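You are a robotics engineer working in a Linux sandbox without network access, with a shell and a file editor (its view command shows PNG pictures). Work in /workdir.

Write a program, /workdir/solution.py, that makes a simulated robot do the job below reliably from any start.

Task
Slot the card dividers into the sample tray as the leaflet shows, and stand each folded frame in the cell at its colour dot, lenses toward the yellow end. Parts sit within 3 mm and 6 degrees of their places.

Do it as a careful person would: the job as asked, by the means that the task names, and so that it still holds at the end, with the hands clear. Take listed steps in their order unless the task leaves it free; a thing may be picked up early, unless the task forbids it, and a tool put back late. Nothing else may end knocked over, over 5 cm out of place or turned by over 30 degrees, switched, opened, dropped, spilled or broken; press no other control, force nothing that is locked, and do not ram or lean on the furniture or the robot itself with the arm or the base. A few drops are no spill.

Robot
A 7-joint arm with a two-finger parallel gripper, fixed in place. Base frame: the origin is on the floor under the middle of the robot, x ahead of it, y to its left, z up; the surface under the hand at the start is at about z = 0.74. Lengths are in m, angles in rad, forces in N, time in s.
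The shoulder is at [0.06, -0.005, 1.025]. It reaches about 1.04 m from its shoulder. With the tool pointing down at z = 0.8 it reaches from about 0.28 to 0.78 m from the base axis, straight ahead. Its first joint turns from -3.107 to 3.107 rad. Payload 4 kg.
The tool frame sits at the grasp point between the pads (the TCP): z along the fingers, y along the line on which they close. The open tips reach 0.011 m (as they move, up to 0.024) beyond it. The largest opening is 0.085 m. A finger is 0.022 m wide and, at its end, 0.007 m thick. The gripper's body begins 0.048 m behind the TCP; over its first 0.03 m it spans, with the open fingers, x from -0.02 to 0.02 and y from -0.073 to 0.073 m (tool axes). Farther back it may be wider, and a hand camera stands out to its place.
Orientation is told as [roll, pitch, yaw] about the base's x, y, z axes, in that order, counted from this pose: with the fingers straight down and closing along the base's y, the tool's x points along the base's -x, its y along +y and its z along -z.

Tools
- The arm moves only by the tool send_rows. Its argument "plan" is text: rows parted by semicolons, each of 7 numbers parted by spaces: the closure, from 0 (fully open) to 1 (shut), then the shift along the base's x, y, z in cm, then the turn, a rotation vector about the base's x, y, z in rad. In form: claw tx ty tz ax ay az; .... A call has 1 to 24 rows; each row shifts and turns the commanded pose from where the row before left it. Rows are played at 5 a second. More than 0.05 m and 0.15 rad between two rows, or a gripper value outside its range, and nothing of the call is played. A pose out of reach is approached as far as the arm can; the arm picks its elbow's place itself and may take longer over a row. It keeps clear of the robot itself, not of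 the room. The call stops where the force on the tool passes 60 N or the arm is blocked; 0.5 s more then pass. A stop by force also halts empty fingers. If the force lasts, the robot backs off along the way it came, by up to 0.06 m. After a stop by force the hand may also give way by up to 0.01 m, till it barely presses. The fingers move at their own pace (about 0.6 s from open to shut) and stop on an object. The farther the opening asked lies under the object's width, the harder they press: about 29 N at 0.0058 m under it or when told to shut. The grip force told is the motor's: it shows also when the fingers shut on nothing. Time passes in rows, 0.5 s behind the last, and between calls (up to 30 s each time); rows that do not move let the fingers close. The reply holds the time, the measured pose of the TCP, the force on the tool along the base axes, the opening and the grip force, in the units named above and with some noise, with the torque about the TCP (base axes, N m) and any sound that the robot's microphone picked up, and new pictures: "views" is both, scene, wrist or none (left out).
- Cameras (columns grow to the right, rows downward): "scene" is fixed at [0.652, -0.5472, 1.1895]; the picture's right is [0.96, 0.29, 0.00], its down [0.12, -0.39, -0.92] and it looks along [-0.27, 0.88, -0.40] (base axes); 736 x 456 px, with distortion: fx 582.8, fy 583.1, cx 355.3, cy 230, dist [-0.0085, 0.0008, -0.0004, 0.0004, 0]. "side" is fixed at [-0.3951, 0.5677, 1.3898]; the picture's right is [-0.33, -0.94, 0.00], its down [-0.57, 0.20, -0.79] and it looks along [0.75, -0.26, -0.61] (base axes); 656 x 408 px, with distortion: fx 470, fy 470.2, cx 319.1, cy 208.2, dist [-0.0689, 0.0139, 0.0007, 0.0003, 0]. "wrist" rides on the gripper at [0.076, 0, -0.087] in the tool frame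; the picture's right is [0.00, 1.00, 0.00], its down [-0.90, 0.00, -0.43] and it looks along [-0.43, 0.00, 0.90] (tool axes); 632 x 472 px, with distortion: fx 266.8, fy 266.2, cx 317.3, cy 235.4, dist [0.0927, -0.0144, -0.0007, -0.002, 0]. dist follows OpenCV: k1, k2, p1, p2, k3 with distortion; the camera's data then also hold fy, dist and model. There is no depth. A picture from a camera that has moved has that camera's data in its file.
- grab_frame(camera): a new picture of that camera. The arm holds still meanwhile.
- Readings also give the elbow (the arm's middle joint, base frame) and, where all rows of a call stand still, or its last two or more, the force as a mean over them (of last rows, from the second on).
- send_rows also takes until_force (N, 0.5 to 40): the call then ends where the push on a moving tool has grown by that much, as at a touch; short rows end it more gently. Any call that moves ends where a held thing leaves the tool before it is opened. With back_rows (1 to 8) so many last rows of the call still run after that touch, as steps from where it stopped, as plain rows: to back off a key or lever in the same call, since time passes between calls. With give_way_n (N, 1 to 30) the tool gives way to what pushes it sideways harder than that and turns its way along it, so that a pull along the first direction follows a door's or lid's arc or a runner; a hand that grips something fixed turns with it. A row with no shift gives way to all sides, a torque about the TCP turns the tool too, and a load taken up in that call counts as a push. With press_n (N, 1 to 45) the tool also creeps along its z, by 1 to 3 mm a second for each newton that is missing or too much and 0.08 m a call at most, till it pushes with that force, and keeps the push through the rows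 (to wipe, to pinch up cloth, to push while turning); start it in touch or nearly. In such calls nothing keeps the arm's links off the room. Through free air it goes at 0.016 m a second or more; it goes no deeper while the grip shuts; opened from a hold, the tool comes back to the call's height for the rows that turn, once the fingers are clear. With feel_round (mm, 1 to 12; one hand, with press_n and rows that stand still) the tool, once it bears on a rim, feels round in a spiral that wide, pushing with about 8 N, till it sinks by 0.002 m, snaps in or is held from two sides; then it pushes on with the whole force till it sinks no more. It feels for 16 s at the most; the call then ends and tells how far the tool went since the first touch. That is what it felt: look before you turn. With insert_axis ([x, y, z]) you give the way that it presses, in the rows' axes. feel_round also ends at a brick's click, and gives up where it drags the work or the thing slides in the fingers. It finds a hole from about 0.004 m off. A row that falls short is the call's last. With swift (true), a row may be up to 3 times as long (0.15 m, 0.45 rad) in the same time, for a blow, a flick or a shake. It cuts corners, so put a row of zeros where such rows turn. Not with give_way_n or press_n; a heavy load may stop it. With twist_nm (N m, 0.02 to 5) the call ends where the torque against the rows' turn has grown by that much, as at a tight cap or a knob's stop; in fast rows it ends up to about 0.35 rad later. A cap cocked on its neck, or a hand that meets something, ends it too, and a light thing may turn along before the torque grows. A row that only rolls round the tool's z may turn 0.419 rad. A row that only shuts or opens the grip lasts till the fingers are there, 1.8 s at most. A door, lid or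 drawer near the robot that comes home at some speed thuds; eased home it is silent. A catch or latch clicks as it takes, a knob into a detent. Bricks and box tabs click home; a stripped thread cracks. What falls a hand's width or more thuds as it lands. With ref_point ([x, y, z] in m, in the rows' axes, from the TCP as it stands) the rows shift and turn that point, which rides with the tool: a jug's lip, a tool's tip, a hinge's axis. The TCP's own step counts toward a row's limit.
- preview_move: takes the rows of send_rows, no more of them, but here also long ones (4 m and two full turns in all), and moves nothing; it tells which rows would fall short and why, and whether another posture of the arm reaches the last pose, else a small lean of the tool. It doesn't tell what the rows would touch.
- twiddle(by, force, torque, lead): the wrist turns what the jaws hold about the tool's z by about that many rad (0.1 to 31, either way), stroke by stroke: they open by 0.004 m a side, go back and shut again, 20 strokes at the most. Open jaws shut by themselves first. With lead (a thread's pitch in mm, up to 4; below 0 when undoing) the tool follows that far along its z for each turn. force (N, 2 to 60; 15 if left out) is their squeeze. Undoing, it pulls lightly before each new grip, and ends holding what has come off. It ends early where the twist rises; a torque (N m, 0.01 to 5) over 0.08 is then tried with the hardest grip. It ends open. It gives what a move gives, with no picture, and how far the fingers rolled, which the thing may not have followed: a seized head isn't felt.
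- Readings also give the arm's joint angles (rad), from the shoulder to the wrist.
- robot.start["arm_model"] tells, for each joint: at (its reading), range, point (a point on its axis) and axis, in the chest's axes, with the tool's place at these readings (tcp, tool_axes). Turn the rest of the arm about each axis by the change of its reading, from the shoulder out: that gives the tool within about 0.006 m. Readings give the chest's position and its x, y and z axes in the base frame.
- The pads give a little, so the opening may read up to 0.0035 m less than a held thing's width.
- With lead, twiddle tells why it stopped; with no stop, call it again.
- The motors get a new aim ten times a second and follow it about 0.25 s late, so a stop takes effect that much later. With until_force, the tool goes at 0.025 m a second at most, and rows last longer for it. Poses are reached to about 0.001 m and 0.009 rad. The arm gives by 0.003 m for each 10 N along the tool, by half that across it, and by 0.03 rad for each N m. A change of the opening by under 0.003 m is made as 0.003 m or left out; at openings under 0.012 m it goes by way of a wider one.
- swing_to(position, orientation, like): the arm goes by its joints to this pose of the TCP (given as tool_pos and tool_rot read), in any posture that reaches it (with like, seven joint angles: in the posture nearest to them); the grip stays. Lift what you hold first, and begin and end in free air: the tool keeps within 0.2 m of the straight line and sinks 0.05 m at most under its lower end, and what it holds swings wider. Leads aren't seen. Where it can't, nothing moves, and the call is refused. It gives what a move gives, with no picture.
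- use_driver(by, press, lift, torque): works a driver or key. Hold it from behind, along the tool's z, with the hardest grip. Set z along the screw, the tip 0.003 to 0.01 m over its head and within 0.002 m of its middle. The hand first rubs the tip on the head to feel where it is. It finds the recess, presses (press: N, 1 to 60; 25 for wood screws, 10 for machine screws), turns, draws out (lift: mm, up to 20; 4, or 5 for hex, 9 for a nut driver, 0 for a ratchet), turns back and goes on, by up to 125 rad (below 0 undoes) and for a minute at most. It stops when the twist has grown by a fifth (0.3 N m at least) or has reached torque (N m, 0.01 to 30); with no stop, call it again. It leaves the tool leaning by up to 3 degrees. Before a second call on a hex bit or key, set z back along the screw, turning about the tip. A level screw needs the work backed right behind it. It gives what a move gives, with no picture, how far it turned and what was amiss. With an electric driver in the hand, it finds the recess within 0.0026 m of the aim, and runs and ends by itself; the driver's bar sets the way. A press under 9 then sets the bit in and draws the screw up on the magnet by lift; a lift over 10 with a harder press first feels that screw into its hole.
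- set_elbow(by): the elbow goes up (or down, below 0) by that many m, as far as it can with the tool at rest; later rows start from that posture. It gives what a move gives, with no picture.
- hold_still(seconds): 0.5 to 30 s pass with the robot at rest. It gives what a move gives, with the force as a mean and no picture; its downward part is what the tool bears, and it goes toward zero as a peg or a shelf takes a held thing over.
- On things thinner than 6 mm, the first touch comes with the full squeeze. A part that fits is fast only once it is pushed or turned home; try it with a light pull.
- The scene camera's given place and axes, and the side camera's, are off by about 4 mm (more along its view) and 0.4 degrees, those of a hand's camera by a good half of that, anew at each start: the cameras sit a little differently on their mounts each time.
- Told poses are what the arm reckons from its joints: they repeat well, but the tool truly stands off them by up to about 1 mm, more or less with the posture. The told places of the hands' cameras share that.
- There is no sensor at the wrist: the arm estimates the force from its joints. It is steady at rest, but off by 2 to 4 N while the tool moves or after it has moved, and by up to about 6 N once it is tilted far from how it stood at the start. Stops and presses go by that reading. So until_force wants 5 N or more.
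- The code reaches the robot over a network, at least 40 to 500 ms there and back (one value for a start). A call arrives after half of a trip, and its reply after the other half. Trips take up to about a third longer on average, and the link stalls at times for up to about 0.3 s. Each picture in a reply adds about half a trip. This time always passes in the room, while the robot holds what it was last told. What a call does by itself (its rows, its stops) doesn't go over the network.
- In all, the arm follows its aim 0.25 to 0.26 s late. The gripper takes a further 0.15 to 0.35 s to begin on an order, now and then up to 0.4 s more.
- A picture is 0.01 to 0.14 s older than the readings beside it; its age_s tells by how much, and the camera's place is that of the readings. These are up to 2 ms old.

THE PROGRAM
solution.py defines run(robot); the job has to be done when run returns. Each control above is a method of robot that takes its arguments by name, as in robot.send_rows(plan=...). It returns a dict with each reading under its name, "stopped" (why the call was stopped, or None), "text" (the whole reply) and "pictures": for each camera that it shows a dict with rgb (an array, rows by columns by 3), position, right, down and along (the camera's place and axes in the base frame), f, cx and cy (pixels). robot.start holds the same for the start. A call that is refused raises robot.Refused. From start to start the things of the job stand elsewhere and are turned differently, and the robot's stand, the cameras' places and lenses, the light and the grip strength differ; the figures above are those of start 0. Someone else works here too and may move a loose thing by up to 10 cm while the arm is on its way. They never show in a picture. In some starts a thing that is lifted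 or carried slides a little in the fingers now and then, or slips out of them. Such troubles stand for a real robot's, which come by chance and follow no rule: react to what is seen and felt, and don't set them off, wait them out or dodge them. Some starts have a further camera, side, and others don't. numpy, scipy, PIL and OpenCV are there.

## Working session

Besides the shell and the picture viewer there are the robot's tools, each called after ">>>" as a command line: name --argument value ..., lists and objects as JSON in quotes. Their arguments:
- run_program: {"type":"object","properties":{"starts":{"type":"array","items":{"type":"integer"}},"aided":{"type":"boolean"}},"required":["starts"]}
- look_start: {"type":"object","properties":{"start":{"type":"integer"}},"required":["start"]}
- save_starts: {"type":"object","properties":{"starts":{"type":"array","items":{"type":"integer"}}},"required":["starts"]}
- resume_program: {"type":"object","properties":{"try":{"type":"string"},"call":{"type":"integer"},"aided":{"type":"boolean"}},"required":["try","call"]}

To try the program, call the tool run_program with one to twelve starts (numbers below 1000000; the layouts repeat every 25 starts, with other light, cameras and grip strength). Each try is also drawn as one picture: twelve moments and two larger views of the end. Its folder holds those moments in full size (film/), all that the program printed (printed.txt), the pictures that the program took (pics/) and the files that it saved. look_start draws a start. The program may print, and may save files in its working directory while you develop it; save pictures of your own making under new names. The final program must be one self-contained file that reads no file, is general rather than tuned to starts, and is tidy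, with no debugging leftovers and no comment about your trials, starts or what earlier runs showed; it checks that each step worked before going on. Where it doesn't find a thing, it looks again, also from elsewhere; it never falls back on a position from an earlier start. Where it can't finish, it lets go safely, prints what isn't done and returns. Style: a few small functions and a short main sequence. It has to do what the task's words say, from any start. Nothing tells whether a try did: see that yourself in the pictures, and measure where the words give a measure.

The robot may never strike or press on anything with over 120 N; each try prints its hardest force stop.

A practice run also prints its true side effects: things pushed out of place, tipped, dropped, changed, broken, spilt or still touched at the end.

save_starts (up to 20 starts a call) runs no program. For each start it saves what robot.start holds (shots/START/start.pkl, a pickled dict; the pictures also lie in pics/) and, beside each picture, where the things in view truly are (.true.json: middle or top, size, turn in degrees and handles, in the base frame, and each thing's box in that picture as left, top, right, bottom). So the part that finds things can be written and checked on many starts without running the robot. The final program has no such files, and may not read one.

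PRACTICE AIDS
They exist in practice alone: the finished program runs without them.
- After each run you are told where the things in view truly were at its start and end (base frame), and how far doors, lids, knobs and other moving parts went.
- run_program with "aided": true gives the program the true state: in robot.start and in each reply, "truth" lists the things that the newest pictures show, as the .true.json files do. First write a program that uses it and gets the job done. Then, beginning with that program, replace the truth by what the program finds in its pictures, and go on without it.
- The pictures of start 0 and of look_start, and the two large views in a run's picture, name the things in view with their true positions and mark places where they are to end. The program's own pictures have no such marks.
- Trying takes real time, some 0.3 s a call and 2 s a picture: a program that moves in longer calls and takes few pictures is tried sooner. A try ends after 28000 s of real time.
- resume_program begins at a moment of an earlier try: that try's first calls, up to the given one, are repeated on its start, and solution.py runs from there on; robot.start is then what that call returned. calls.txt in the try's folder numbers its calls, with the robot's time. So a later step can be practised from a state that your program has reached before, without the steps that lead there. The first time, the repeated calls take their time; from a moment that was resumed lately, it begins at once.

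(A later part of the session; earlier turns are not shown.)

```bash
cd /workdir; ls; ls src dev runs; wc -l src/*.py; cat src/a_geometry.py src/b_shapes.py
```

```text
dev
pics
runs
shots
solution.py
src
start0
v
dev:
aid.py
ba0.pkl
base.py
build.py
cam.py
cheat.py
ev.py
ex1.py
ex2.py
ex3.py
ex4.py
ex5.py
frame_ba.py
gather.py
geo.py
lay.py
lib.py
lm.py
mont.py
sf.py
t_cal.py
t_clear.py
t_col.py
t_cue.py
t_fr.py
t_full.py
t_mount.py
t_pink.py
t_reach.py
t_spot.py
t_spot2.py
tl.py
tray_ba.py
tray_ba2.py
x_drop.py
x_right.py

runs:
003_start0
004_start0
005_start10
006_start0
007_start0
008_start4
009_start0
010_start1
010_start19
010_start2
010_start20
010_start3
010_start6
011_start10
011_start11
011_start12
011_start13
011_start14
011_start19
011_start4
011_start5
011_start6
011_start7
011_start8
011_start9
012_start15
012_start16
012_start19
012_start21
013_start15

src:
a_geometry.py
b_shapes.py
c_fit.py
d_spot.py
e_arm.py
f_bench.py
g_cards.py
h_frames.py
z_main.py
   77 src/a_geometry.py
  148 src/b_shapes.py
  158 src/c_fit.py
  155 src/d_spot.py
  168 src/e_arm.py
   89 src/f_bench.py
  116 src/g_cards.py
  122 src/h_frames.py
   40 src/z_main.py
 1073 total
"""Slots the card dividers into the sample tray and stands each frame in the cell at its dot.

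Things are found by fitting shape models to the wrist camera's pictures. Poses are 4 x 4
matrices in the base frame. The "hand" frame is the tool frame with z up: the fingers close
along its y, and the camera sits on its -x side.
"""
from collections import namedtuple
from contextlib import suppress

import cv2
import numpy as np
from numpy.linalg import inv, norm
from scipy.optimize import linear_sum_assignment
from scipy.spatial import cKDTree
from scipy.spatial.transform import Rotation

MM = 0.001
TABLE = 0.74


class Trouble(Exception):
    """A step did not work."""


# ---------------------------------------------------------------- poses

def pose(x=0.0, y=0.0, z=0.0, yaw=0.0, pitch=0.0, roll=0.0):
    T = np.eye(4)
    T[:3, :3] = Rotation.from_euler("xyz", [roll, pitch, yaw]).as_matrix()
    T[:3, 3] = x, y, z
    return T


def step_pose(step):
    """The pose for a shift and a rotation vector."""
    T = np.eye(4)
    T[:3, :3] = Rotation.from_rotvec(step[3:]).as_matrix()
    T[:3, 3] = step[:3]
    return T


def pose_step(T):
    return np.r_[T[:3, 3], Rotation.from_matrix(T[:3, :3]).as_rotvec()]


def apply(T, points):
    return points @ T[:3, :3].T + T[:3, 3]


def unit(v):
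    return v / (norm(v, axis=-1, keepdims=True) + 1e-12)


def wrap(angle):
    return (angle + np.pi) % (2 * np.pi) - np.pi


def yaw_of(T):
    return np.arctan2(T[1, 0], T[0, 0])


def raised(T, by):
    return pose(z=by) @ T


def slid(T, to):
    """A pose shifted and turned over the bench to meet another; it keeps its height and its tilt."""
    return pose(*to[:2, 3], T[2, 3], yaw_of(to @ inv(T))) @ pose(*-T[:3, 3]) @ T


def upright(T):
    return T[2, 2] > 0.65


HALF_TURN = pose(yaw=np.pi)
MOUNT = pose(-0.0757, 0, 0.0864, pitch=-0.4454) @ pose(yaw=np.pi / 2, roll=np.pi)


# ---------------------------------------------------------------- shapes (sizes in mm)

BENCH = (70, 145, 105)
PAINT = {  # colour of the top and of the sides
    "wall": ((95, 90, 85), (35, 32, 30)), "yellow": ((250, 210, 85), (170, 120, 25)),
    "felt": ((215, 205, 190),) * 2, "label": ((245, 240, 230),) * 2,
    "card": ((215, 160, 85), (115, 75, 28)), "holder": ((140, 133, 130), (55, 60, 58)),
    "finger": ((35, 35, 33),) * 2}
FRAME_COLOURS = {"black": (35, 40, 38), "red": (150, 35, 30), "brown": (115, 65, 35),
                 "blue": (35, 55, 130), "pink": (215, 140, 150), "green": (35, 85, 50)}
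DOT_COLOURS = {"black": (95, 90, 88), "red": (225, 95, 85), "brown": (155, 110, 85),
               "blue": (110, 135, 200), "pink": (245, 180, 195), "green": (115, 180, 115)}
PITCH = 49.7 * MM       # from cell to cell
RAIL = 75 * MM          # from the tray's middle to a long divider
FLOOR = 4 * MM          # of the tray, and of the holders' slots
CARD_HEIGHT = 28 * MM
LONG_SLOTS, SHORT_SLOTS = np.array([19, -19]) * MM, np.array([72, 36, 0, -36, -72]) * MM    # in the holders
TIP = 24.2 * MM           # of nearly shut fingers, below the TCP


def contrast(colours, step, lightness):
    """How far colours go along a step in colour, with that much weight on lightness."""
    weight = step - (1 - lightness) * step.mean(-1, keepdims=True)
    return (colours * weight).sum(-1) / ((step * weight).sum(-1) + 1e-9)


def box(x0, x1, y0, y1, z0, z1, paint):
    return np.array([x0, y0, z0]) * MM, np.array([x1, y1, z1]) * MM, paint


def box_edges(boxes, spacing):
    """Points along the edges of boxes, and the edges' directions."""
    points, directions = [], []
    for low, high, _ in boxes:
        for axis in np.flatnonzero(high - low > 1.5 * MM):
            n = int((high - low)[axis] / spacing) + 1
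            for corner in ((0, 0), (0, 1), (1, 0), (1, 1)):
                share = np.insert(np.tile(np.array(corner, float), (n, 1)), axis, (np.arange(n) + 0.5) / n, 1)
                points.append(low + share * (high - low))
                directions.append(np.tile(np.eye(3)[axis], (n, 1)))
    return np.vstack(points), np.vstack(directions)


class Solid:
    """A thing made of painted boxes, with round dots on it."""
    lightness = 0.15    # counts little on its edges, as shadows lie beside them

    def __init__(self, boxes, dots=(), spacing=4 * MM):
        self.boxes, self.dots = boxes, np.reshape(dots, (-1, 3))
        self.points, self.directions = box_edges(boxes, spacing)

    def outline(self, view, T, scene):
        """Edge points in sight (own frame), the way across each (base frame) and the step in colour."""
        rays = apply(T, self.points) - view.eye
        across = unit(np.cross(rays, self.directions @ T[:3, :3].T))
        probes = [cast(view, unit(rays) + across * px / view.focal, [(self, T), *scene])
                  for px in (-2, -0.3, 0.3, 2)]
        (_, far_a), (depth_a, a), (depth_b, b), (_, far_b) = probes
        keep = (abs(np.minimum(depth_a, depth_b) - norm(rays, axis=1)) < 2 * MM) & (norm(b - a, axis=1) > 70)
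        keep &= (abs(contrast(np.array([far_a - a, far_b - b]), b - a, self.lightness)) < 0.4).all(0)
        ring = np.array([[np.cos(t), np.sin(t), 0] for t in np.arange(12) * np.pi / 6])
        rims = (self.dots[:, None] + 6 * MM * ring).reshape(-1, 3)
        outward = np.tile(ring, (len(self.dots), 1)) @ T[:3, :3].T
        sight = apply(T, rims) - view.eye
        clear = cast(view, unit(sight), scene)[0] > norm(sight, axis=1)
        tangent = np.cross(T[:3, 2], outward)
        return (np.vstack([self.points[keep], rims[clear]]),
                np.vstack([across[keep], unit(np.cross(tangent, -sight))[clear]]),
                np.vstack([(b - a)[keep], np.full((clear.sum(), 3), 90.0)]))


class Wire:
    """A spectacle frame, made of tubes. Its x runs along it, and its lenses face -y."""
    boxes = ()

    def __init__(self, colour, lightness, lines):
        self.colour, self.lightness = np.array(colour, float), lightness
        self.points = np.vstack([(p[1:] + p[:-1]) / 2 for p, _ in lines])
        self.directions = np.vstack([unit(p[1:] - p[:-1]) for p, _ in lines])
        self.radii = np.vstack([np.tile(r, (len(p) - 1, 1)) for p, r in lines])

    def outline(self, view, T, scene):
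        sight = apply(inv(T), view.eye) - self.points
        across = np.cross(sight, self.directions)
        slanted = np.tile(norm(across, axis=1) > 0.4 * norm(sight, axis=1), 2)
        across = unit(across)
        half = norm(across * self.radii, axis=1, keepdims=True)
        points = np.vstack([self.points + half * across, self.points - half * across])
        outward = np.vstack([across, -across]) @ T[:3, :3].T
        rays = apply(T, points) - view.eye
        beside = unit(rays) + outward * 2 / view.focal
        depth, behind = cast(view, beside, scene)
        keep = slanted & (depth > norm(rays, axis=1)) & ~self.covers(view, T, beside)
        keep &= norm(behind - self.colour, axis=1) > 50
        return points[keep], outward[keep], (behind - self.colour)[keep]

    def covers(self, view, T, rays):
        """Which of the rays from the camera meet a tube."""
        rays, centres = unit(rays @ T[:3, :3]), self.points - apply(inv(T), view.eye)
        miss = centres[None] - (rays @ centres.T)[..., None] * rays[:, None]
        return (norm(miss / self.radii, axis=2) < 1).any(1)


def tube(corners, radii):
    """A line of even short steps through the corners, with the tube's radii along x, y and z."""
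    corners = np.array(corners, float)
    along = np.r_[0, np.cumsum(norm(np.diff(corners, axis=0), axis=1))]
    at = np.linspace(0, along[-1], int(along[-1] / 2) + 2)
    return np.stack([np.interp(at, along, c) for c in corners.T], 1) * MM, np.array(radii) * MM


def frame_lines():
    lines = [tube([(-8, -4.5, 30.4), (0, -5.5, 30.4), (8, -4.5, 30.4)], (1.7, 2.4, 1.7))]
    rim = [(34.6 + sx * (14.3 + 0.9 * sz) + 11.6 * np.cos(t), 21.3 + sz * 7.5 + 11.6 * np.sin(t))
           for k, (sx, sz) in enumerate(((1, 1), (-1, 1), (-1, -1), (1, -1)))
           for t in (k + np.linspace(0, 1, 5)) * np.pi / 2]
    for side, fold in ((1, np.radians(8)), (-1, 0)):
        temple = [(side * (67.5 - s * np.cos(fold)), 5.5 + s * np.sin(fold), z)
                  for s, z in ((0, 32.1), (84, 32), (100, 24.8), (122, 3.7))]
        lines += [tube([(side * x, -3.9 - x / 36 + x * x / 670, z) for x, z in rim + rim[:1]], (2.1, 2.4, 2.1)),
                  tube(temple, (2.3, 1.45, 2.3)),
                  tube([(side * 60, -0.1, 32), (side * 66.4, 0.9, 32)], (2, 2.2, 2.5)),
                  tube([(side * 66.4, 0, 32), (side * 66.4, 6, 32)], (2, 2, 2.5))]
    return lines


def pads(opening):
    """The two finger pads in the hand frame."""
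    half = opening / MM / 2
    tip = 11 + np.sqrt(57.5 ** 2 - (half - 5.5) ** 2) - 44
    return Solid([box(-11, 11, y, y + 7, -tip, 37 - tip, "finger") for y in (half, -half - 7)], spacing=1.5 * MM)


TRAY = Solid([box(-148, 148, -85, 85, 0, 4, "felt"), box(-159.6, -147.7, -102.8, 89.2, 0, 20, "yellow"),
              box(148, 152, -103, 89, 0, 20, "wall"), box(-148, 148, 85, 89, 0, 20, "wall"),
              box(-148, 148, -103, -85, 0, 20, "wall"), box(-143.8, 143.8, -101.6, -86.2, 20, 20.1, "label")],
             [((i - 2.5) * PITCH, -93.9 * MM, 20.1 * MM) for i in range(6)])
LONG_CARD = Solid([box(-147, 147, -1, 1, 0, 28, "card")], spacing=2 * MM)
SHORT_CARD = Solid([box(-84, 84, -1, 1, 0, 28, "card")], spacing=2 * MM)
LONG_HOLDER = Solid([box(-158, 158, -30, 30, 0, 13, "holder")])
SHORT_HOLDER = Solid([box(-95, 95, -85, 85, 0, 13, "holder")])
FRAMES = {name: Wire(colour, {"green": 1.0, "pink": 0.0}.get(name, 0.15), frame_lines())
          for name, colour in FRAME_COLOURS.items()}
SHAPES = {"tray": TRAY, "long holder": LONG_HOLDER, "short holder": SHORT_HOLDER, **FRAMES}

STANDING = pose()
FALLEN = (pose(z=7.5 * MM, roll=np.pi / 2), pose(z=16.2 * MM, roll=-np.pi / 2) @ pose(yaw=np.radians(8)))
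```

```bash
cd /workdir; cat src/c_fit.py src/d_spot.py
```

```text
# ---------------------------------------------------------------- pictures and model fitting

class View:
    """A picture with its camera; for the wrist camera also the hand's pose and opening."""

    def __init__(self, picture, mount=None, opening=None):
        self.lens = {k: picture[k] for k in ("f", "cx", "cy")}
        self.lens.update(fy=picture.get("fy", picture["f"]), dist=picture.get("dist", np.zeros(5)))
        self.focal, self.opening = picture["f"], opening
        self.rgb = cv2.GaussianBlur(picture["rgb"].astype(np.float32), (0, 0), 0.7)
        self.camera = np.eye(4)
        axes = np.array([picture["right"], picture["down"], picture["along"]]).T
        self.camera[:3, :3], self.camera[:3, 3] = Rotation.from_matrix(axes).as_matrix(), picture["position"]
        if mount is not None:
            self.hand = self.camera @ inv(MOUNT)
            self.camera = self.hand @ mount

    @property
    def eye(self):
        return self.camera[:3, 3]

    def pixels(self, points):
        """Where points, given in the camera's frame, show in the picture."""
        depth = np.maximum(points[..., 2], MM)
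        x, y = points[..., 0] / depth, points[..., 1] / depth
        k1, k2, p1, p2, k3 = self.lens["dist"]
        r = x * x + y * y
        gain = 1 + r * (k1 + r * (k2 + r * k3))
        u = self.focal * (x * gain + 2 * p1 * x * y + p2 * (r + 2 * x * x)) + self.lens["cx"]
        v = self.lens["fy"] * (y * gain + p1 * (r + 2 * y * y) + 2 * p2 * x * y) + self.lens["cy"]
        return np.where((r < 2.6)[..., None], np.stack([u, v], -1), -1000.0)

    def project(self, points):
        return self.pixels(apply(inv(self.camera), points))

    def shows(self, uv, margin=3):
        """Which pixels lie inside the picture and clear of the gripper."""
        height, width = self.rgb.shape[:2]
        inside = ((uv > margin) & (uv < np.array([width, height]) - 1 - margin)).all(-1)
        if self.opening is None:
            return inside
        low, high, _ = pads(self.opening).boxes[0]
        corners = np.array([[low[0], 0, low[2]], [low[0], high[1], low[2]], [high[0], low[1], low[2]]])
        (middle, top), (outer, _), (inner, _) = self.project(apply(self.hand, corners))
        aside, down = abs(uv[..., 0] - middle), uv[..., 1] - top + margin
        between = (aside < inner - middle - margin + 0.15 * np.maximum(down - 45, 0)) & (down < 158)
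        return inside & (between | (down < 0.42 * np.maximum(0, aside - (outer - middle) - 10)))


def sample(image, uv):
    uv = uv.astype(np.float32)
    return cv2.remap(image, uv[..., 0], uv[..., 1], cv2.INTER_LINEAR, borderMode=cv2.BORDER_REPLICATE)


def cast(view, rays, scene):
    """How far each ray from the camera goes in a scene of (shape, pose), and the colour it meets."""
    depth, colour = np.full(len(rays), np.inf), np.tile(np.array(BENCH, float), (len(rays), 1))
    for shape, T in scene:
        origin, slope = apply(inv(T), view.eye), 1 / (rays @ T[:3, :3] + 1e-12)
        for low, high, paint in shape.boxes:
            a, b = (low - origin) * slope, (high - origin) * slope
            near = np.minimum(a, b)
            entry = near.max(1)
            hit = (entry < np.maximum(a, b).min(1)) & (entry > 0) & (entry < depth)
            depth[hit] = entry[hit]
            colour[hit] = np.array(PAINT[paint])[(near[hit].argmax(1) != 2).astype(int)]
    return depth, colour


Edges = namedtuple("Edges", "points pixels normals found crosswise")


def find_edges(view, shape, T, scene, reach):
    """Looks for each of the shape's edge points within reach pixels, straight across its edge."""
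    points, across, step = shape.outline(view, T, scene)
    world = apply(T, points)
    uv = view.project(world)
    keep = view.shows(uv, 5)
    points, across, step, world, uv = points[keep], across[keep], step[keep], world[keep], uv[keep]
    crosswise = abs(across @ T[:3, 0]) > abs(across @ T[:3, 1])
    if not keep.any():
        return Edges(points, uv, uv, crosswise, crosswise)
    tangent = unit(view.project(world + 1e-4 * unit(np.cross(across, world - view.eye))) - uv)
    normal = tangent[:, ::-1] * [1, -1]
    normal *= np.sign(((view.project(world + 1e-4 * across) - uv) * normal).sum(1, keepdims=True))
    offsets = np.arange(-reach - 1.25, reach + 1.3, 0.25)
    line = uv[:, None] + offsets[:, None] * normal[:, None]
    profile = sum(sample(view.rgb, line + k * tangent[:, None]) for k in (-1, 0, 1)) / 3
    profile = contrast(profile, step[:, None], shape.lightness)
    slope, offsets = profile[:, 6:] - profile[:, :-6], offsets[3:-3]
    peaks = (slope[:, 2:-2] >= slope[:, 1:-3]) & (slope[:, 2:-2] > slope[:, 3:-1]) & (slope[:, 2:-2] > 0.06)
    merit = peaks * np.minimum(slope[:, 2:-2], 0.4) / (1 + (offsets[2:-2] / reach) ** 2)
    rows, top = np.arange(len(uv)), merit.argmax(1) + 2
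    before, at, after = (slope[rows, top + k] for k in (-2, 0, 2))
    offset = offsets[top] + np.clip(0.25 * (before - after) / np.minimum(before - 2 * at + after, -1e-6), -0.5, 0.5)
    return Edges(points, uv + offset[:, None] * normal, normal, peaks.any(1), crosswise)


def misfit(view, in_camera, edges):
    return ((view.pixels(apply(in_camera, edges.points)) - edges.pixels) * edges.normals).sum(1) * edges.found


def settle(residuals, x, spread, scale):
    """Robust least squares on the residuals (px), with x held near zero within its spread."""
    for _ in range(3):
        r = residuals(x)
        J = np.stack([(residuals(x + 1e-6 * e) - r) / 1e-6 for e in np.eye(len(x))], 1)
        weighted = J.T / (1 + (r / scale) ** 2)
        x = x - np.linalg.solve(weighted @ J + np.diag(spread ** -2.0), weighted @ r + x / spread ** 2)
    return x


Fit = namedtuple("Fit", "pose share ends count")
ON_BENCH = np.array([20, 20, 0.5, 2, 2, 200]) * MM     # how far a guess may be off, in its own axes
LYING = np.array([20, 1, 20, 10, 200, 10]) * MM


def leeway(T):
    return ON_BENCH if upright(T) else LYING


def fit(views, shape, T, scene=(), spread=ON_BENCH, reaches=(12, 8, 5, 3, 2)):
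    """Refines a pose; tells the share of expected edge points that are there, also of those across its x."""
    def residuals(d):
        return np.concatenate([misfit(view, inv(view.camera) @ T @ step_pose(d), edges) for view, edges in seen])

    x = np.zeros(6)
    for reach in reaches:
        seen = [(view, find_edges(view, shape, T @ step_pose(x), scene, reach)) for view in views]
        x = settle(residuals, x, spread, reach / 4)
    there = np.concatenate([edges.found for _, edges in seen]) & (abs(residuals(x)) < 1)
    ends = there[np.concatenate([edges.crosswise for _, edges in seen])]
    return Fit(T @ step_pose(x), there.sum() / max(len(there), 1), (ends.sum() + 1) / (len(ends) + 1), there.sum())


def best(fits):
    return max(fits, key=lambda found: found.share)


def calibrate(views, tray):
    """The camera's true mount and the tray's pose, from pictures of the tray taken with the hand turned."""
    x, spread = np.zeros(12), np.array([3, 3, 3, 5, 5, 5, 10, 10, 1, 3, 3, 100]) * MM
    for reach in (10, 6, 4, 2, 2):
        for view in views:
            view.camera = view.hand @ MOUNT @ step_pose(x[:6])
        seen = [(view, find_edges(view, TRAY, tray @ step_pose(x[6:]), (), reach)) for view in views]
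        x = settle(lambda d: np.concatenate(
            [misfit(view, inv(view.hand @ MOUNT @ step_pose(d[:6])) @ tray @ step_pose(d[6:]), edges)
             for view, edges in seen]), x, spread, reach / 4)
    return MOUNT @ step_pose(x[:6]), tray @ step_pose(x[6:])


def fit_frame(views, colour, T, scene, spread):
    """Fits a frame from several places round a pose, as its tubes look much alike."""
    guesses = [T @ pose(x * MM) @ pose(*inv(T)[:3, :3] @ np.cross([0, 0, 1], T[:3, 0]) * y * MM)
               for x, y in ((0, 0), (-7, 0), (7, 0), (0, -5), (0, 5))]
    return best(fit(views, FRAMES[colour], guess, scene, spread) for guess in guesses)


# ---------------------------------------------------------------- spotting things from afar

CELL = 2.5 * MM
STENCIL = CELL * np.stack(np.meshgrid(*[np.arange(-80, 81)] * 2), -1)   # the grid round a thing


def hue_space(rgb):
    """Lightness and two colour ratios, in which the paints lie about evenly apart."""
    r, g, b = np.moveaxis(np.log(np.asarray(rgb, np.float32) + 12), -1, 0)
    return np.stack([0.2 * (r + g + b), r - g, 0.8 * (b - g)], -1)


def cues(view):
    """For each kind of surface, how much each pixel looks like it."""
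    def disc(radius):
        return cv2.getStructuringElement(cv2.MORPH_ELLIPSE, (2 * int(radius * scale) + 3,) * 2)

    scale = view.focal / (view.eye[2] - TABLE)
    around = cv2.medianBlur(np.uint8(view.rgb), len(disc(25 * MM)))
    _, red, blue = hue_space(view.rgb).transpose(2, 0, 1)
    other = np.uint8(red > -0.16)
    bulky = cv2.dilate(cv2.morphologyEx(other, cv2.MORPH_OPEN, disc(16 * MM)), disc(5 * MM))
    stark = np.clip(norm(view.rgb - around, axis=2) / norm(around + 1.0, axis=2) * 4.5 - 0.2, 0, 1)
    return {"green": 1 - other, "other": other, "yellow": other * np.clip(-5 * blue - 0.3, 0, 1),
            "thin": stark * (1 - bulky)}


class Plan:
    """The bench from above, put together from pictures."""

    def __init__(self, views):
        self.views, self.cues = views, [cues(view) for view in views]
        eyes = np.array([view.eye for view in views])
        margin = 0.85 * (eyes[:, 2].max() - TABLE)
        low, high = eyes.min(0) - margin, eyes.max(0) + margin
        self.xy = np.stack(np.meshgrid(np.arange(low[0], high[0], CELL), np.arange(low[1], high[1], CELL)), -1)
        self.free = abs(norm(self.xy - SHOULDER[:2], axis=2) - 0.58) < 0.32

    def layer(self, cue, z):
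        """A cue as it lies at a height over the bench; pictures from straight above count most."""
        total, weights = 0, 0.003
        points = np.insert(self.xy, 2, TABLE + z, -1)
        for view, maps in zip(self.views, self.cues):
            uv = view.project(points)
            weight = view.shows(uv) * ((view.eye[2] - TABLE - z) / norm(points - view.eye, axis=2)) ** 6
            total, weights = total + weight * sample(np.float32(maps[cue]), uv), weights + weight
        return np.float32(total / weights)

    def beside(self, shape, T):
        """The places that lie clear of a thing."""
        own = apply(inv(slid(STANDING, T)), np.insert(self.xy, 2, TABLE, -1))[..., :2]
        points = apply(inv(slid(STANDING, T)) @ T, shape.points)[:, :2]
        return ((own < points.min(0) - 5 * MM) | (own > points.max(0) + 5 * MM)).any(2)

    def matches(self, pattern, shape, rest, count):
        """The poses at which a pattern of (cue, height, stencil) answers best, as (score, pose)."""
        stencils = np.float32(np.dstack([stencil for _, _, stencil in pattern]))
        half = int(norm(STENCIL[stencils.any(2)], axis=1).max() / CELL) + 1
        layers = np.pad(np.dstack([self.layer(cue, z) for cue, z, _ in pattern]), ((half,) * 2, (half,) * 2, (0, 0)))
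        top, yaw = np.zeros(self.free.shape, np.float32), np.zeros(self.free.shape)
        for turn in range(0, 360, 4):
            matrix = cv2.getRotationMatrix2D((80, 80), -turn, 1) + [[0, 0, half - 80]] * 2
            score = cv2.matchTemplate(layers, cv2.warpAffine(stencils, matrix, (2 * half + 1,) * 2), cv2.TM_CCORR)
            yaw[score > top] = np.radians(turn)
            top = np.maximum(top, score * self.free)
        for _ in range(count):
            at = np.unravel_index(top.argmax(), top.shape)
            T = pose(*self.xy[at], TABLE, yaw[at]) @ rest
            yield top[at], T
            top *= self.beside(shape, T)

    def nearest(self, T):
        """The three pictures that show a place from nearest by."""
        return sorted(self.views, key=lambda v: norm(v.eye - T[:3, 3]) - v.shows(v.project(T[:3, 3])))[:3]


def patch(x0, x1, y0, y1):
    return ((STENCIL >= np.array([x0, y0]) * MM) & (STENCIL <= np.array([x1, y1]) * MM)).all(-1)


def evenly(region):
    return region / region.sum()


def slab_pattern(x0, x1, y0, y1, z):
    """A rectangle that is not green, with green all round it."""
    ring = patch(x0 - 16, x1 + 16, y0 - 16, y1 + 16) & ~patch(x0 - 2, x1 + 2, y0 - 2, y1 + 2)
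    rim = patch(x0, x1, y0, y1) & ~patch(x0 + 16, x1 - 16, y0 + 16, y1 - 16)
    return [("other", z * MM, (evenly(patch(x0, x1, y0, y1)) + evenly(rim)) / 4), ("green", z * MM, evenly(ring) / 2)]


def wire_pattern(points):
    """Thin lines at the heights of a frame's tubes, with bare bench beside them."""
    pattern = []
    for z in np.percentile(points[:, 2], (8, 35, 65, 92)):
        gap = cKDTree(points[abs(points[:, 2] - z) < 3 * MM, :2]).query(STENCIL)[0]
        on, off = (np.exp(-(gap / width) ** 2) * (gap < 0.02) for width in (2.2 * MM, 10 * MM))
        pattern.append(("thin", z, (evenly(on) - 0.8 * evenly(off)) / 2))
    return pattern


PATTERNS = {"tray": slab_pattern(-160, 152, -103, 89, 16) + [
                ("yellow", 20 * MM, 0.1 * (evenly(patch(-160, -148, -100, 86)) - evenly(patch(140, 152, -100, 86))))],
            "long holder": slab_pattern(-158, 158, -30, 30, 12), "short holder": slab_pattern(-95, 95, -85, 85, 12)}


def colour_misfit(views, T):
    """How unlike each frame's colour the thing at a frame's pose is."""
    points = np.vstack([FRAMES["black"].points + [0, aside, 0] for aside in np.linspace(-3, 3, 5) * MM])
    pixels = [(view, view.project(apply(T, points))) for view in views]
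    seen = np.vstack([hue_space(sample(view.rgb, uv[None])[0])[view.shows(uv)] for view, uv in pixels])
    plain = hue_space(BENCH) + [0.15, 0.2, 0.1]
    stark = norm(seen - plain, axis=1)
    colour = np.median(seen[stark >= np.percentile(stark, 72)], axis=0)
    return norm(colour - 0.75 * hue_space(list(FRAME_COLOURS.values())) - 0.25 * plain, axis=1)


def spot_frames(plan, scene, rests):
    """The pose that fits best for each colour of frame that shows on the bench."""
    poses, shares, shape = {}, dict.fromkeys(FRAMES, 0.33), FRAMES["black"]
    for rest in rests:
        for score, T in plan.matches(wire_pattern(apply(rest, shape.points)), shape, rest, 10):
            if score > 0.25:
                views = plan.nearest(T)
                colour = list(FRAMES)[colour_misfit(views, T).argmin()]
                found = fit(views, FRAMES[colour], T, scene, leeway(T), (4, 3, 2))
                if found.share > shares[colour]:
                    poses[colour], shares[colour] = slid(T, found.pose), found.share
    return poses


def spot(views, rests):
    """The poses of the tray, the holders and the frames in pictures of the bench."""
    plan, poses = Plan(views), {}
    for name, pattern in PATTERNS.items():
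        for score, T in plan.matches(pattern, SHAPES[name], STANDING, 1):
            if score > 0.78:
                poses[name] = slid(T, fit(plan.nearest(T), SHAPES[name], T, reaches=(5, 3, 2)).pose)
                plan.free &= plan.beside(SHAPES[name], T)
    return poses | spot_frames(plan, [(SHAPES[name], T) for name, T in poses.items()], rests)


def read_dots(view, tray):
    """The colours of the tray's dots, from its yellow end on."""
    def colours(points):
        blot = np.array([[x, y, 0] for x in (-2, 0, 2) for y in (-2, 0, 2)]) * MM
        return np.median(sample(view.rgb, view.project(apply(tray, points[:, None] + blot))), axis=1)

    if not view.shows(view.project(apply(tray, TRAY.dots)), 8).all():
        raise Trouble("the tray's dots did not all show")
    seen = colours(TRAY.dots) / colours(TRAY.dots - np.sign(TRAY.dots) * [15 * MM, 0, 0]) * PAINT["label"][0]
    unlike = norm(hue_space(seen)[:, None] - hue_space(list(DOT_COLOURS.values())), axis=2)
    return [list(DOT_COLOURS)[k] for k in linear_sum_assignment(unlike ** 2)[1]]
```

```bash
cd /workdir; cat src/e_arm.py src/f_bench.py
```

```text
# ---------------------------------------------------------------- the arm

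SHOULDER = np.array([0.06, 0.0, 1.025])
WRIST = np.array([0, 0, 0.3095])    # the wrist's centre in the hand frame
REACH = 0.72                        # from the shoulder to the wrist
STROKE = 85.1 * MM
CRUISE = TABLE + 0.12
ROUGH = np.array([1.2, 1.2, 1.2, 12, 12, 12]) * MM


def polar(T):
    """A hand pose as azimuth, radius, height, the wrist's turn from its middle, pitch and roll."""
    x, y, z = T[:3, 3] - [*SHOULDER[:2], 0]
    roll, pitch, yaw = Rotation.from_matrix(T[:3, :3]).as_euler("xyz")
    wrist = apply(T, WRIST) - SHOULDER
    azimuth = np.arctan2(y, x)
    aside = wrap(np.arctan2(wrist[1], wrist[0]) - azimuth)
    return np.array([azimuth, np.hypot(x, y), z, wrap(yaw - azimuth - aside + np.pi) + aside, pitch, roll])


def from_polar(azimuth, radius, z, turn, pitch=0.0, roll=0.0):
    x, y = SHOULDER[:2] + radius * np.array([np.cos(azimuth), np.sin(azimuth)])
    return pose(x, y, z, azimuth + turn - np.pi, pitch, roll)


def stretch(T):
    return norm(apply(T, WRIST) - SHOULDER)


def effort(T):
    """How awkward a hand pose is: out of reach, or near the end of the wrist's turn."""
    return 100 * max(0, stretch(T) - REACH) + (polar(T)[3] / np.pi) ** 6


def leaned(T, depth=0.0):
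    """The hand pose, leaned outward about a point that deep under the TCP just far enough to be in reach."""
    pivot = apply(T, np.array([0, 0, -depth]))
    axis = unit(np.cross(pivot - SHOULDER, [0, 0, 1]))
    for angle in np.radians(range(45)):
        lean = pose(*pivot) @ step_pose(np.r_[0, 0, 0, axis * angle]) @ pose(*-pivot) @ T
        if stretch(lean) <= REACH:
            break
    return lean


class Arm:
    """Moves the hand; keeps the commanded pose, the newest readings and where the held thing came from."""

    def __init__(self, robot):
        self.robot, self.readings = robot, robot.start
        self.aim, self.claw, self.mount, self.taken_at = self.hand, 0.0, MOUNT, None

    @property
    def hand(self):
        roll, pitch, yaw = self.readings["tool_rot"]
        return pose(*self.readings["tool_pos"], yaw, pitch, roll)

    @property
    def width(self):
        return self.readings["grip_width"]

    def play(self, poses, **options):
        """Plays one row for each pose; tells whether the last one was reached."""
        for first in range(0, len(poses), 24):
            rows = []
            for T in poses[first:first + 24]:
                turn = Rotation.from_matrix(T[:3, :3] @ self.aim[:3, :3].T).as_rotvec()
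                rows.append(" ".join(f"{v:.5f}" for v in (self.claw, *100 * (T - self.aim)[:3, 3], *turn)))
                self.aim = T
            self.readings = self.robot.send_rows(plan="; ".join(rows), **options)
            short = self.readings["stopped"] or (abs(pose_step(inv(self.aim) @ self.hand)) > 8 * ROUGH).any()
            if short:
                self.aim = self.hand
            if self.taken_at is not None and self.width < 1 * MM:
                self.taken_at = None
                raise Trouble("it slipped out of the fingers")
            if short:
                return False
        return True

    def line(self, *stops, step=0.03, **options):
        """Moves straight from pose to pose."""
        poses = [self.aim]
        for T in stops:
            start, whole = poses[-1], pose_step(inv(poses[-1]) @ T)
            count = int(max(norm(whole[:3]) / step, norm(whole[3:]) / 0.12)) + 1
            poses += [start @ step_pose(whole * (k + 1) / count) for k in range(count)]
        return self.play(poses[1:], **options)

    def feel(self, *stops):
        """Moves gently from pose to pose, and stops at a touch."""
        return self.line(*stops, step=4 * MM, until_force=7)

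    def lift(self, by):
        self.line(leaned(raised(self.aim, by)))

    def arc(self, *stops):
        """Moves round the shoulder through the poses, turning the wrist the way that its joint allows."""
        poses, start = [], polar(self.aim)
        for end in map(polar, stops):
            change = abs(end - start)
            length = norm([change[0] * max(start[1], end[1]), change[1], change[2]])
            count = int(max(length / 0.04, (change[0] + change[3:].sum()) / 0.14)) + 1
            poses += [from_polar(*p) for p in np.linspace(start, end, count + 1)[1:]]
            start = end
        if not self.play(poses):
            raise Trouble("the arm did not get there")

    def travel(self, T):
        """Goes to a pose over the things on the bench, and on the near side of the leaflet."""
        start, end = polar(self.aim), polar(T)
        z, radius, way = max(start[2], end[2]), min(start[1], end[1], 0.62), []
        if norm((T - self.aim)[:3, 3]) > 0.13 or norm((end - start)[3:]) > 0.6:
            way = [from_polar(azimuth, radius, max(z, CRUISE), turn) for azimuth, _, _, turn, _, _ in (start, end)]
            z = CRUISE
        up, down = (leaned(raised(P, max(0, z - P[2, 3]))) for P in (self.aim, T))
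        self.arc(up, *way, down, leaned(T))

    def trim(self, T, tolerance=ROUGH):
        """Moves to a pose in free air, and takes out what the arm is off by."""
        self.line(T)
        for _ in range(6):
            off = pose_step(inv(T) @ self.hand)
            if (abs(off) > 8 * ROUGH).any():
                raise Trouble("the arm did not get there")
            if (abs(off) < tolerance).all():
                return
            self.line(self.aim @ step_pose(-0.7 * off))

    def swing(self, T):
        """Goes to a pose by the joints, into the posture with the elbow up."""
        azimuth, _, _, turn, _, _ = polar(T)
        self.readings = self.robot.swing_to(
            position=T[:3, 3].tolist(), orientation=Rotation.from_matrix(T[:3, :3]).as_euler("xyz").tolist(),
            like=[azimuth, 0.5, 0, 1.3, 0, 1.3, turn])
        self.aim = self.hand

    def open_to(self, width):
        self.claw, self.taken_at = 1 - width / STROKE, None
        self.play([self.aim])

    def grip(self, thinnest, thickest):
        """Shuts the fingers, and checks that what they hold is as thick as it should be."""
        before = self.width
        self.open_to(0)
        if not thinnest < self.width < thickest:
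            self.open_to(before)
            raise Trouble("the fingers missed it")
        self.taken_at = self.aim

    def release(self, gap):
        """Opens the fingers by so much, and draws them out."""
        self.open_to(self.width + gap)
        self.line(leaned(self.aim @ pose(z=0.045)))

    def back_off(self):
        """Puts a held thing back where it came from, and takes the hand up."""
        with suppress(Trouble):
            if self.taken_at is not None:
                self.travel(raised(self.taken_at, 0.05))
                self.feel(self.taken_at)
                self.release(8 * MM)
        self.lift(max(0.02, CRUISE - self.aim[2, 3]))

    def look(self):
        return View(self.robot.grab_frame(camera="wrist")["pictures"]["wrist"], self.mount, self.width)


# ---------------------------------------------------------------- where things are

SURVEY_HEIGHT = 1.08


class Bench:
    """Keeps the things' poses and the cards in them, and looks for a thing that is not where it was."""

    def __init__(self, arm):
        self.arm, self.poses, self.views, self.dots = arm, {}, [], []
        self.searches = dict.fromkeys(SHAPES, 0)
        self.cards = {"tray": [], "long holder": [(LONG_CARD, pose(0, y, FLOOR)) for y in LONG_SLOTS],
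                      "short holder": [(SHORT_CARD, pose(0, y, FLOOR)) for y in SHORT_SLOTS]}

    def scene(self, name):
        """A tray or holder with its cards."""
        T = self.poses[name]
        return [(SHAPES[name], T)] + [(card, T @ place) for card, place in self.cards[name]]

    def survey(self, attempt):
        """Pictures of the whole bench from above the leaflet, from another side at each attempt."""
        arm, self.views = self.arm, []
        radius, turn = ((0.55, np.pi / 2), (0.6, -np.pi / 2), (0.5, 0))[attempt % 3]
        if "tray" in self.poses:
            azimuths = polar(self.poses["tray"])[0] + np.radians(range(-72, 55, 18))
        else:
            azimuths = np.radians(range(-40 - 36 * attempt, 105 + 18 * attempt, 18))
        arm.travel(from_polar(polar(arm.aim)[0], radius, SURVEY_HEIGHT, turn))
        for azimuth in azimuths:
            arm.arc(from_polar(azimuth, radius, SURVEY_HEIGHT, turn))
            self.views.append(arm.look())

    def locate(self, name):
        """A thing's pose; where it is not known, the whole bench is searched."""
        for attempt in range(3):
            if name not in self.poses and self.searches[name] < 6:
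                self.searches[name] += 1
                self.survey(attempt)
                self.poses = spot(self.views, (STANDING, *FALLEN) if name in FRAMES else ()) | self.poses
        if name not in self.poses:
            raise Trouble(f"the {name}{' frame' * (name in FRAMES)} was not found")
        return self.poses[name]

    def measure(self, name, view, others=()):
        """Fits a thing near its last pose; tells whether it is there."""
        T = self.poses[name]
        if name in FRAMES:
            scene = [part for other in self.cards if other in self.poses for part in self.scene(other)]
            found = fit_frame([view], name, T, scene, leeway(T))
        else:
            found = fit([view], SHAPES[name], T, [*self.scene(name)[1:], *others])
        there = found.share > 0.42 and found.count > 30 and (name in FRAMES or found.ends > 0.3)
        if there:
            self.poses[name] = slid(T, found.pose)
        return there

    def visit(self, name, stance, held=None):
        """Takes the hand to a pose given in a thing's frame, and measures the thing from there."""
        for _ in range(1 if name in FRAMES else 3):
            self.arm.travel(self.locate(name) @ stance)
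            view = self.arm.look()
            if self.measure(name, view, [(held[0], view.hand @ held[1])] if held else []):
                return view
            del self.poses[name]
        raise Trouble(f"the {name}{' frame' * (name in FRAMES)} did not show where it was")

    def easiest(self, name, stances):
        return min(stances, key=lambda stance: effort(self.locate(name) @ stance))

    def get_ready(self):
        """Finds the tray, the camera's true mount and the colours of the dots."""
        arm, views = self.arm, []
        arm.lift(SURVEY_HEIGHT - arm.aim[2, 3])
        arm.swing(from_polar(polar(arm.hand)[0], 0.5, SURVEY_HEIGHT, np.pi / 2))
        self.poses.clear()
        azimuth, radius = polar(self.locate("tray"))[:2]
        for turn in (1.7, 0, -1.7):
            arm.travel(from_polar(azimuth, min(radius, 0.62), TABLE + 0.2, turn))
            views.append(arm.look())
        mount, tray = calibrate(views, self.poses["tray"])
        if min(fit([view], TRAY, tray, reaches=(2,)).share for view in views) < 0.6:
            raise Trouble("the pictures of the tray do not agree")
        for view in self.views:
            view.camera = view.hand @ mount
        arm.mount, self.poses = mount, spot(self.views, [STANDING]) | {"tray": slid(self.poses["tray"], tray)}
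        stances = [pose(*TRAY.dots.mean(0), yaw) @ pose(0.05, 0, 0.11) for yaw in (np.pi / 2, -np.pi / 2)]
        self.dots = read_dots(self.visit("tray", self.easiest("tray", stances)), self.poses["tray"])
```

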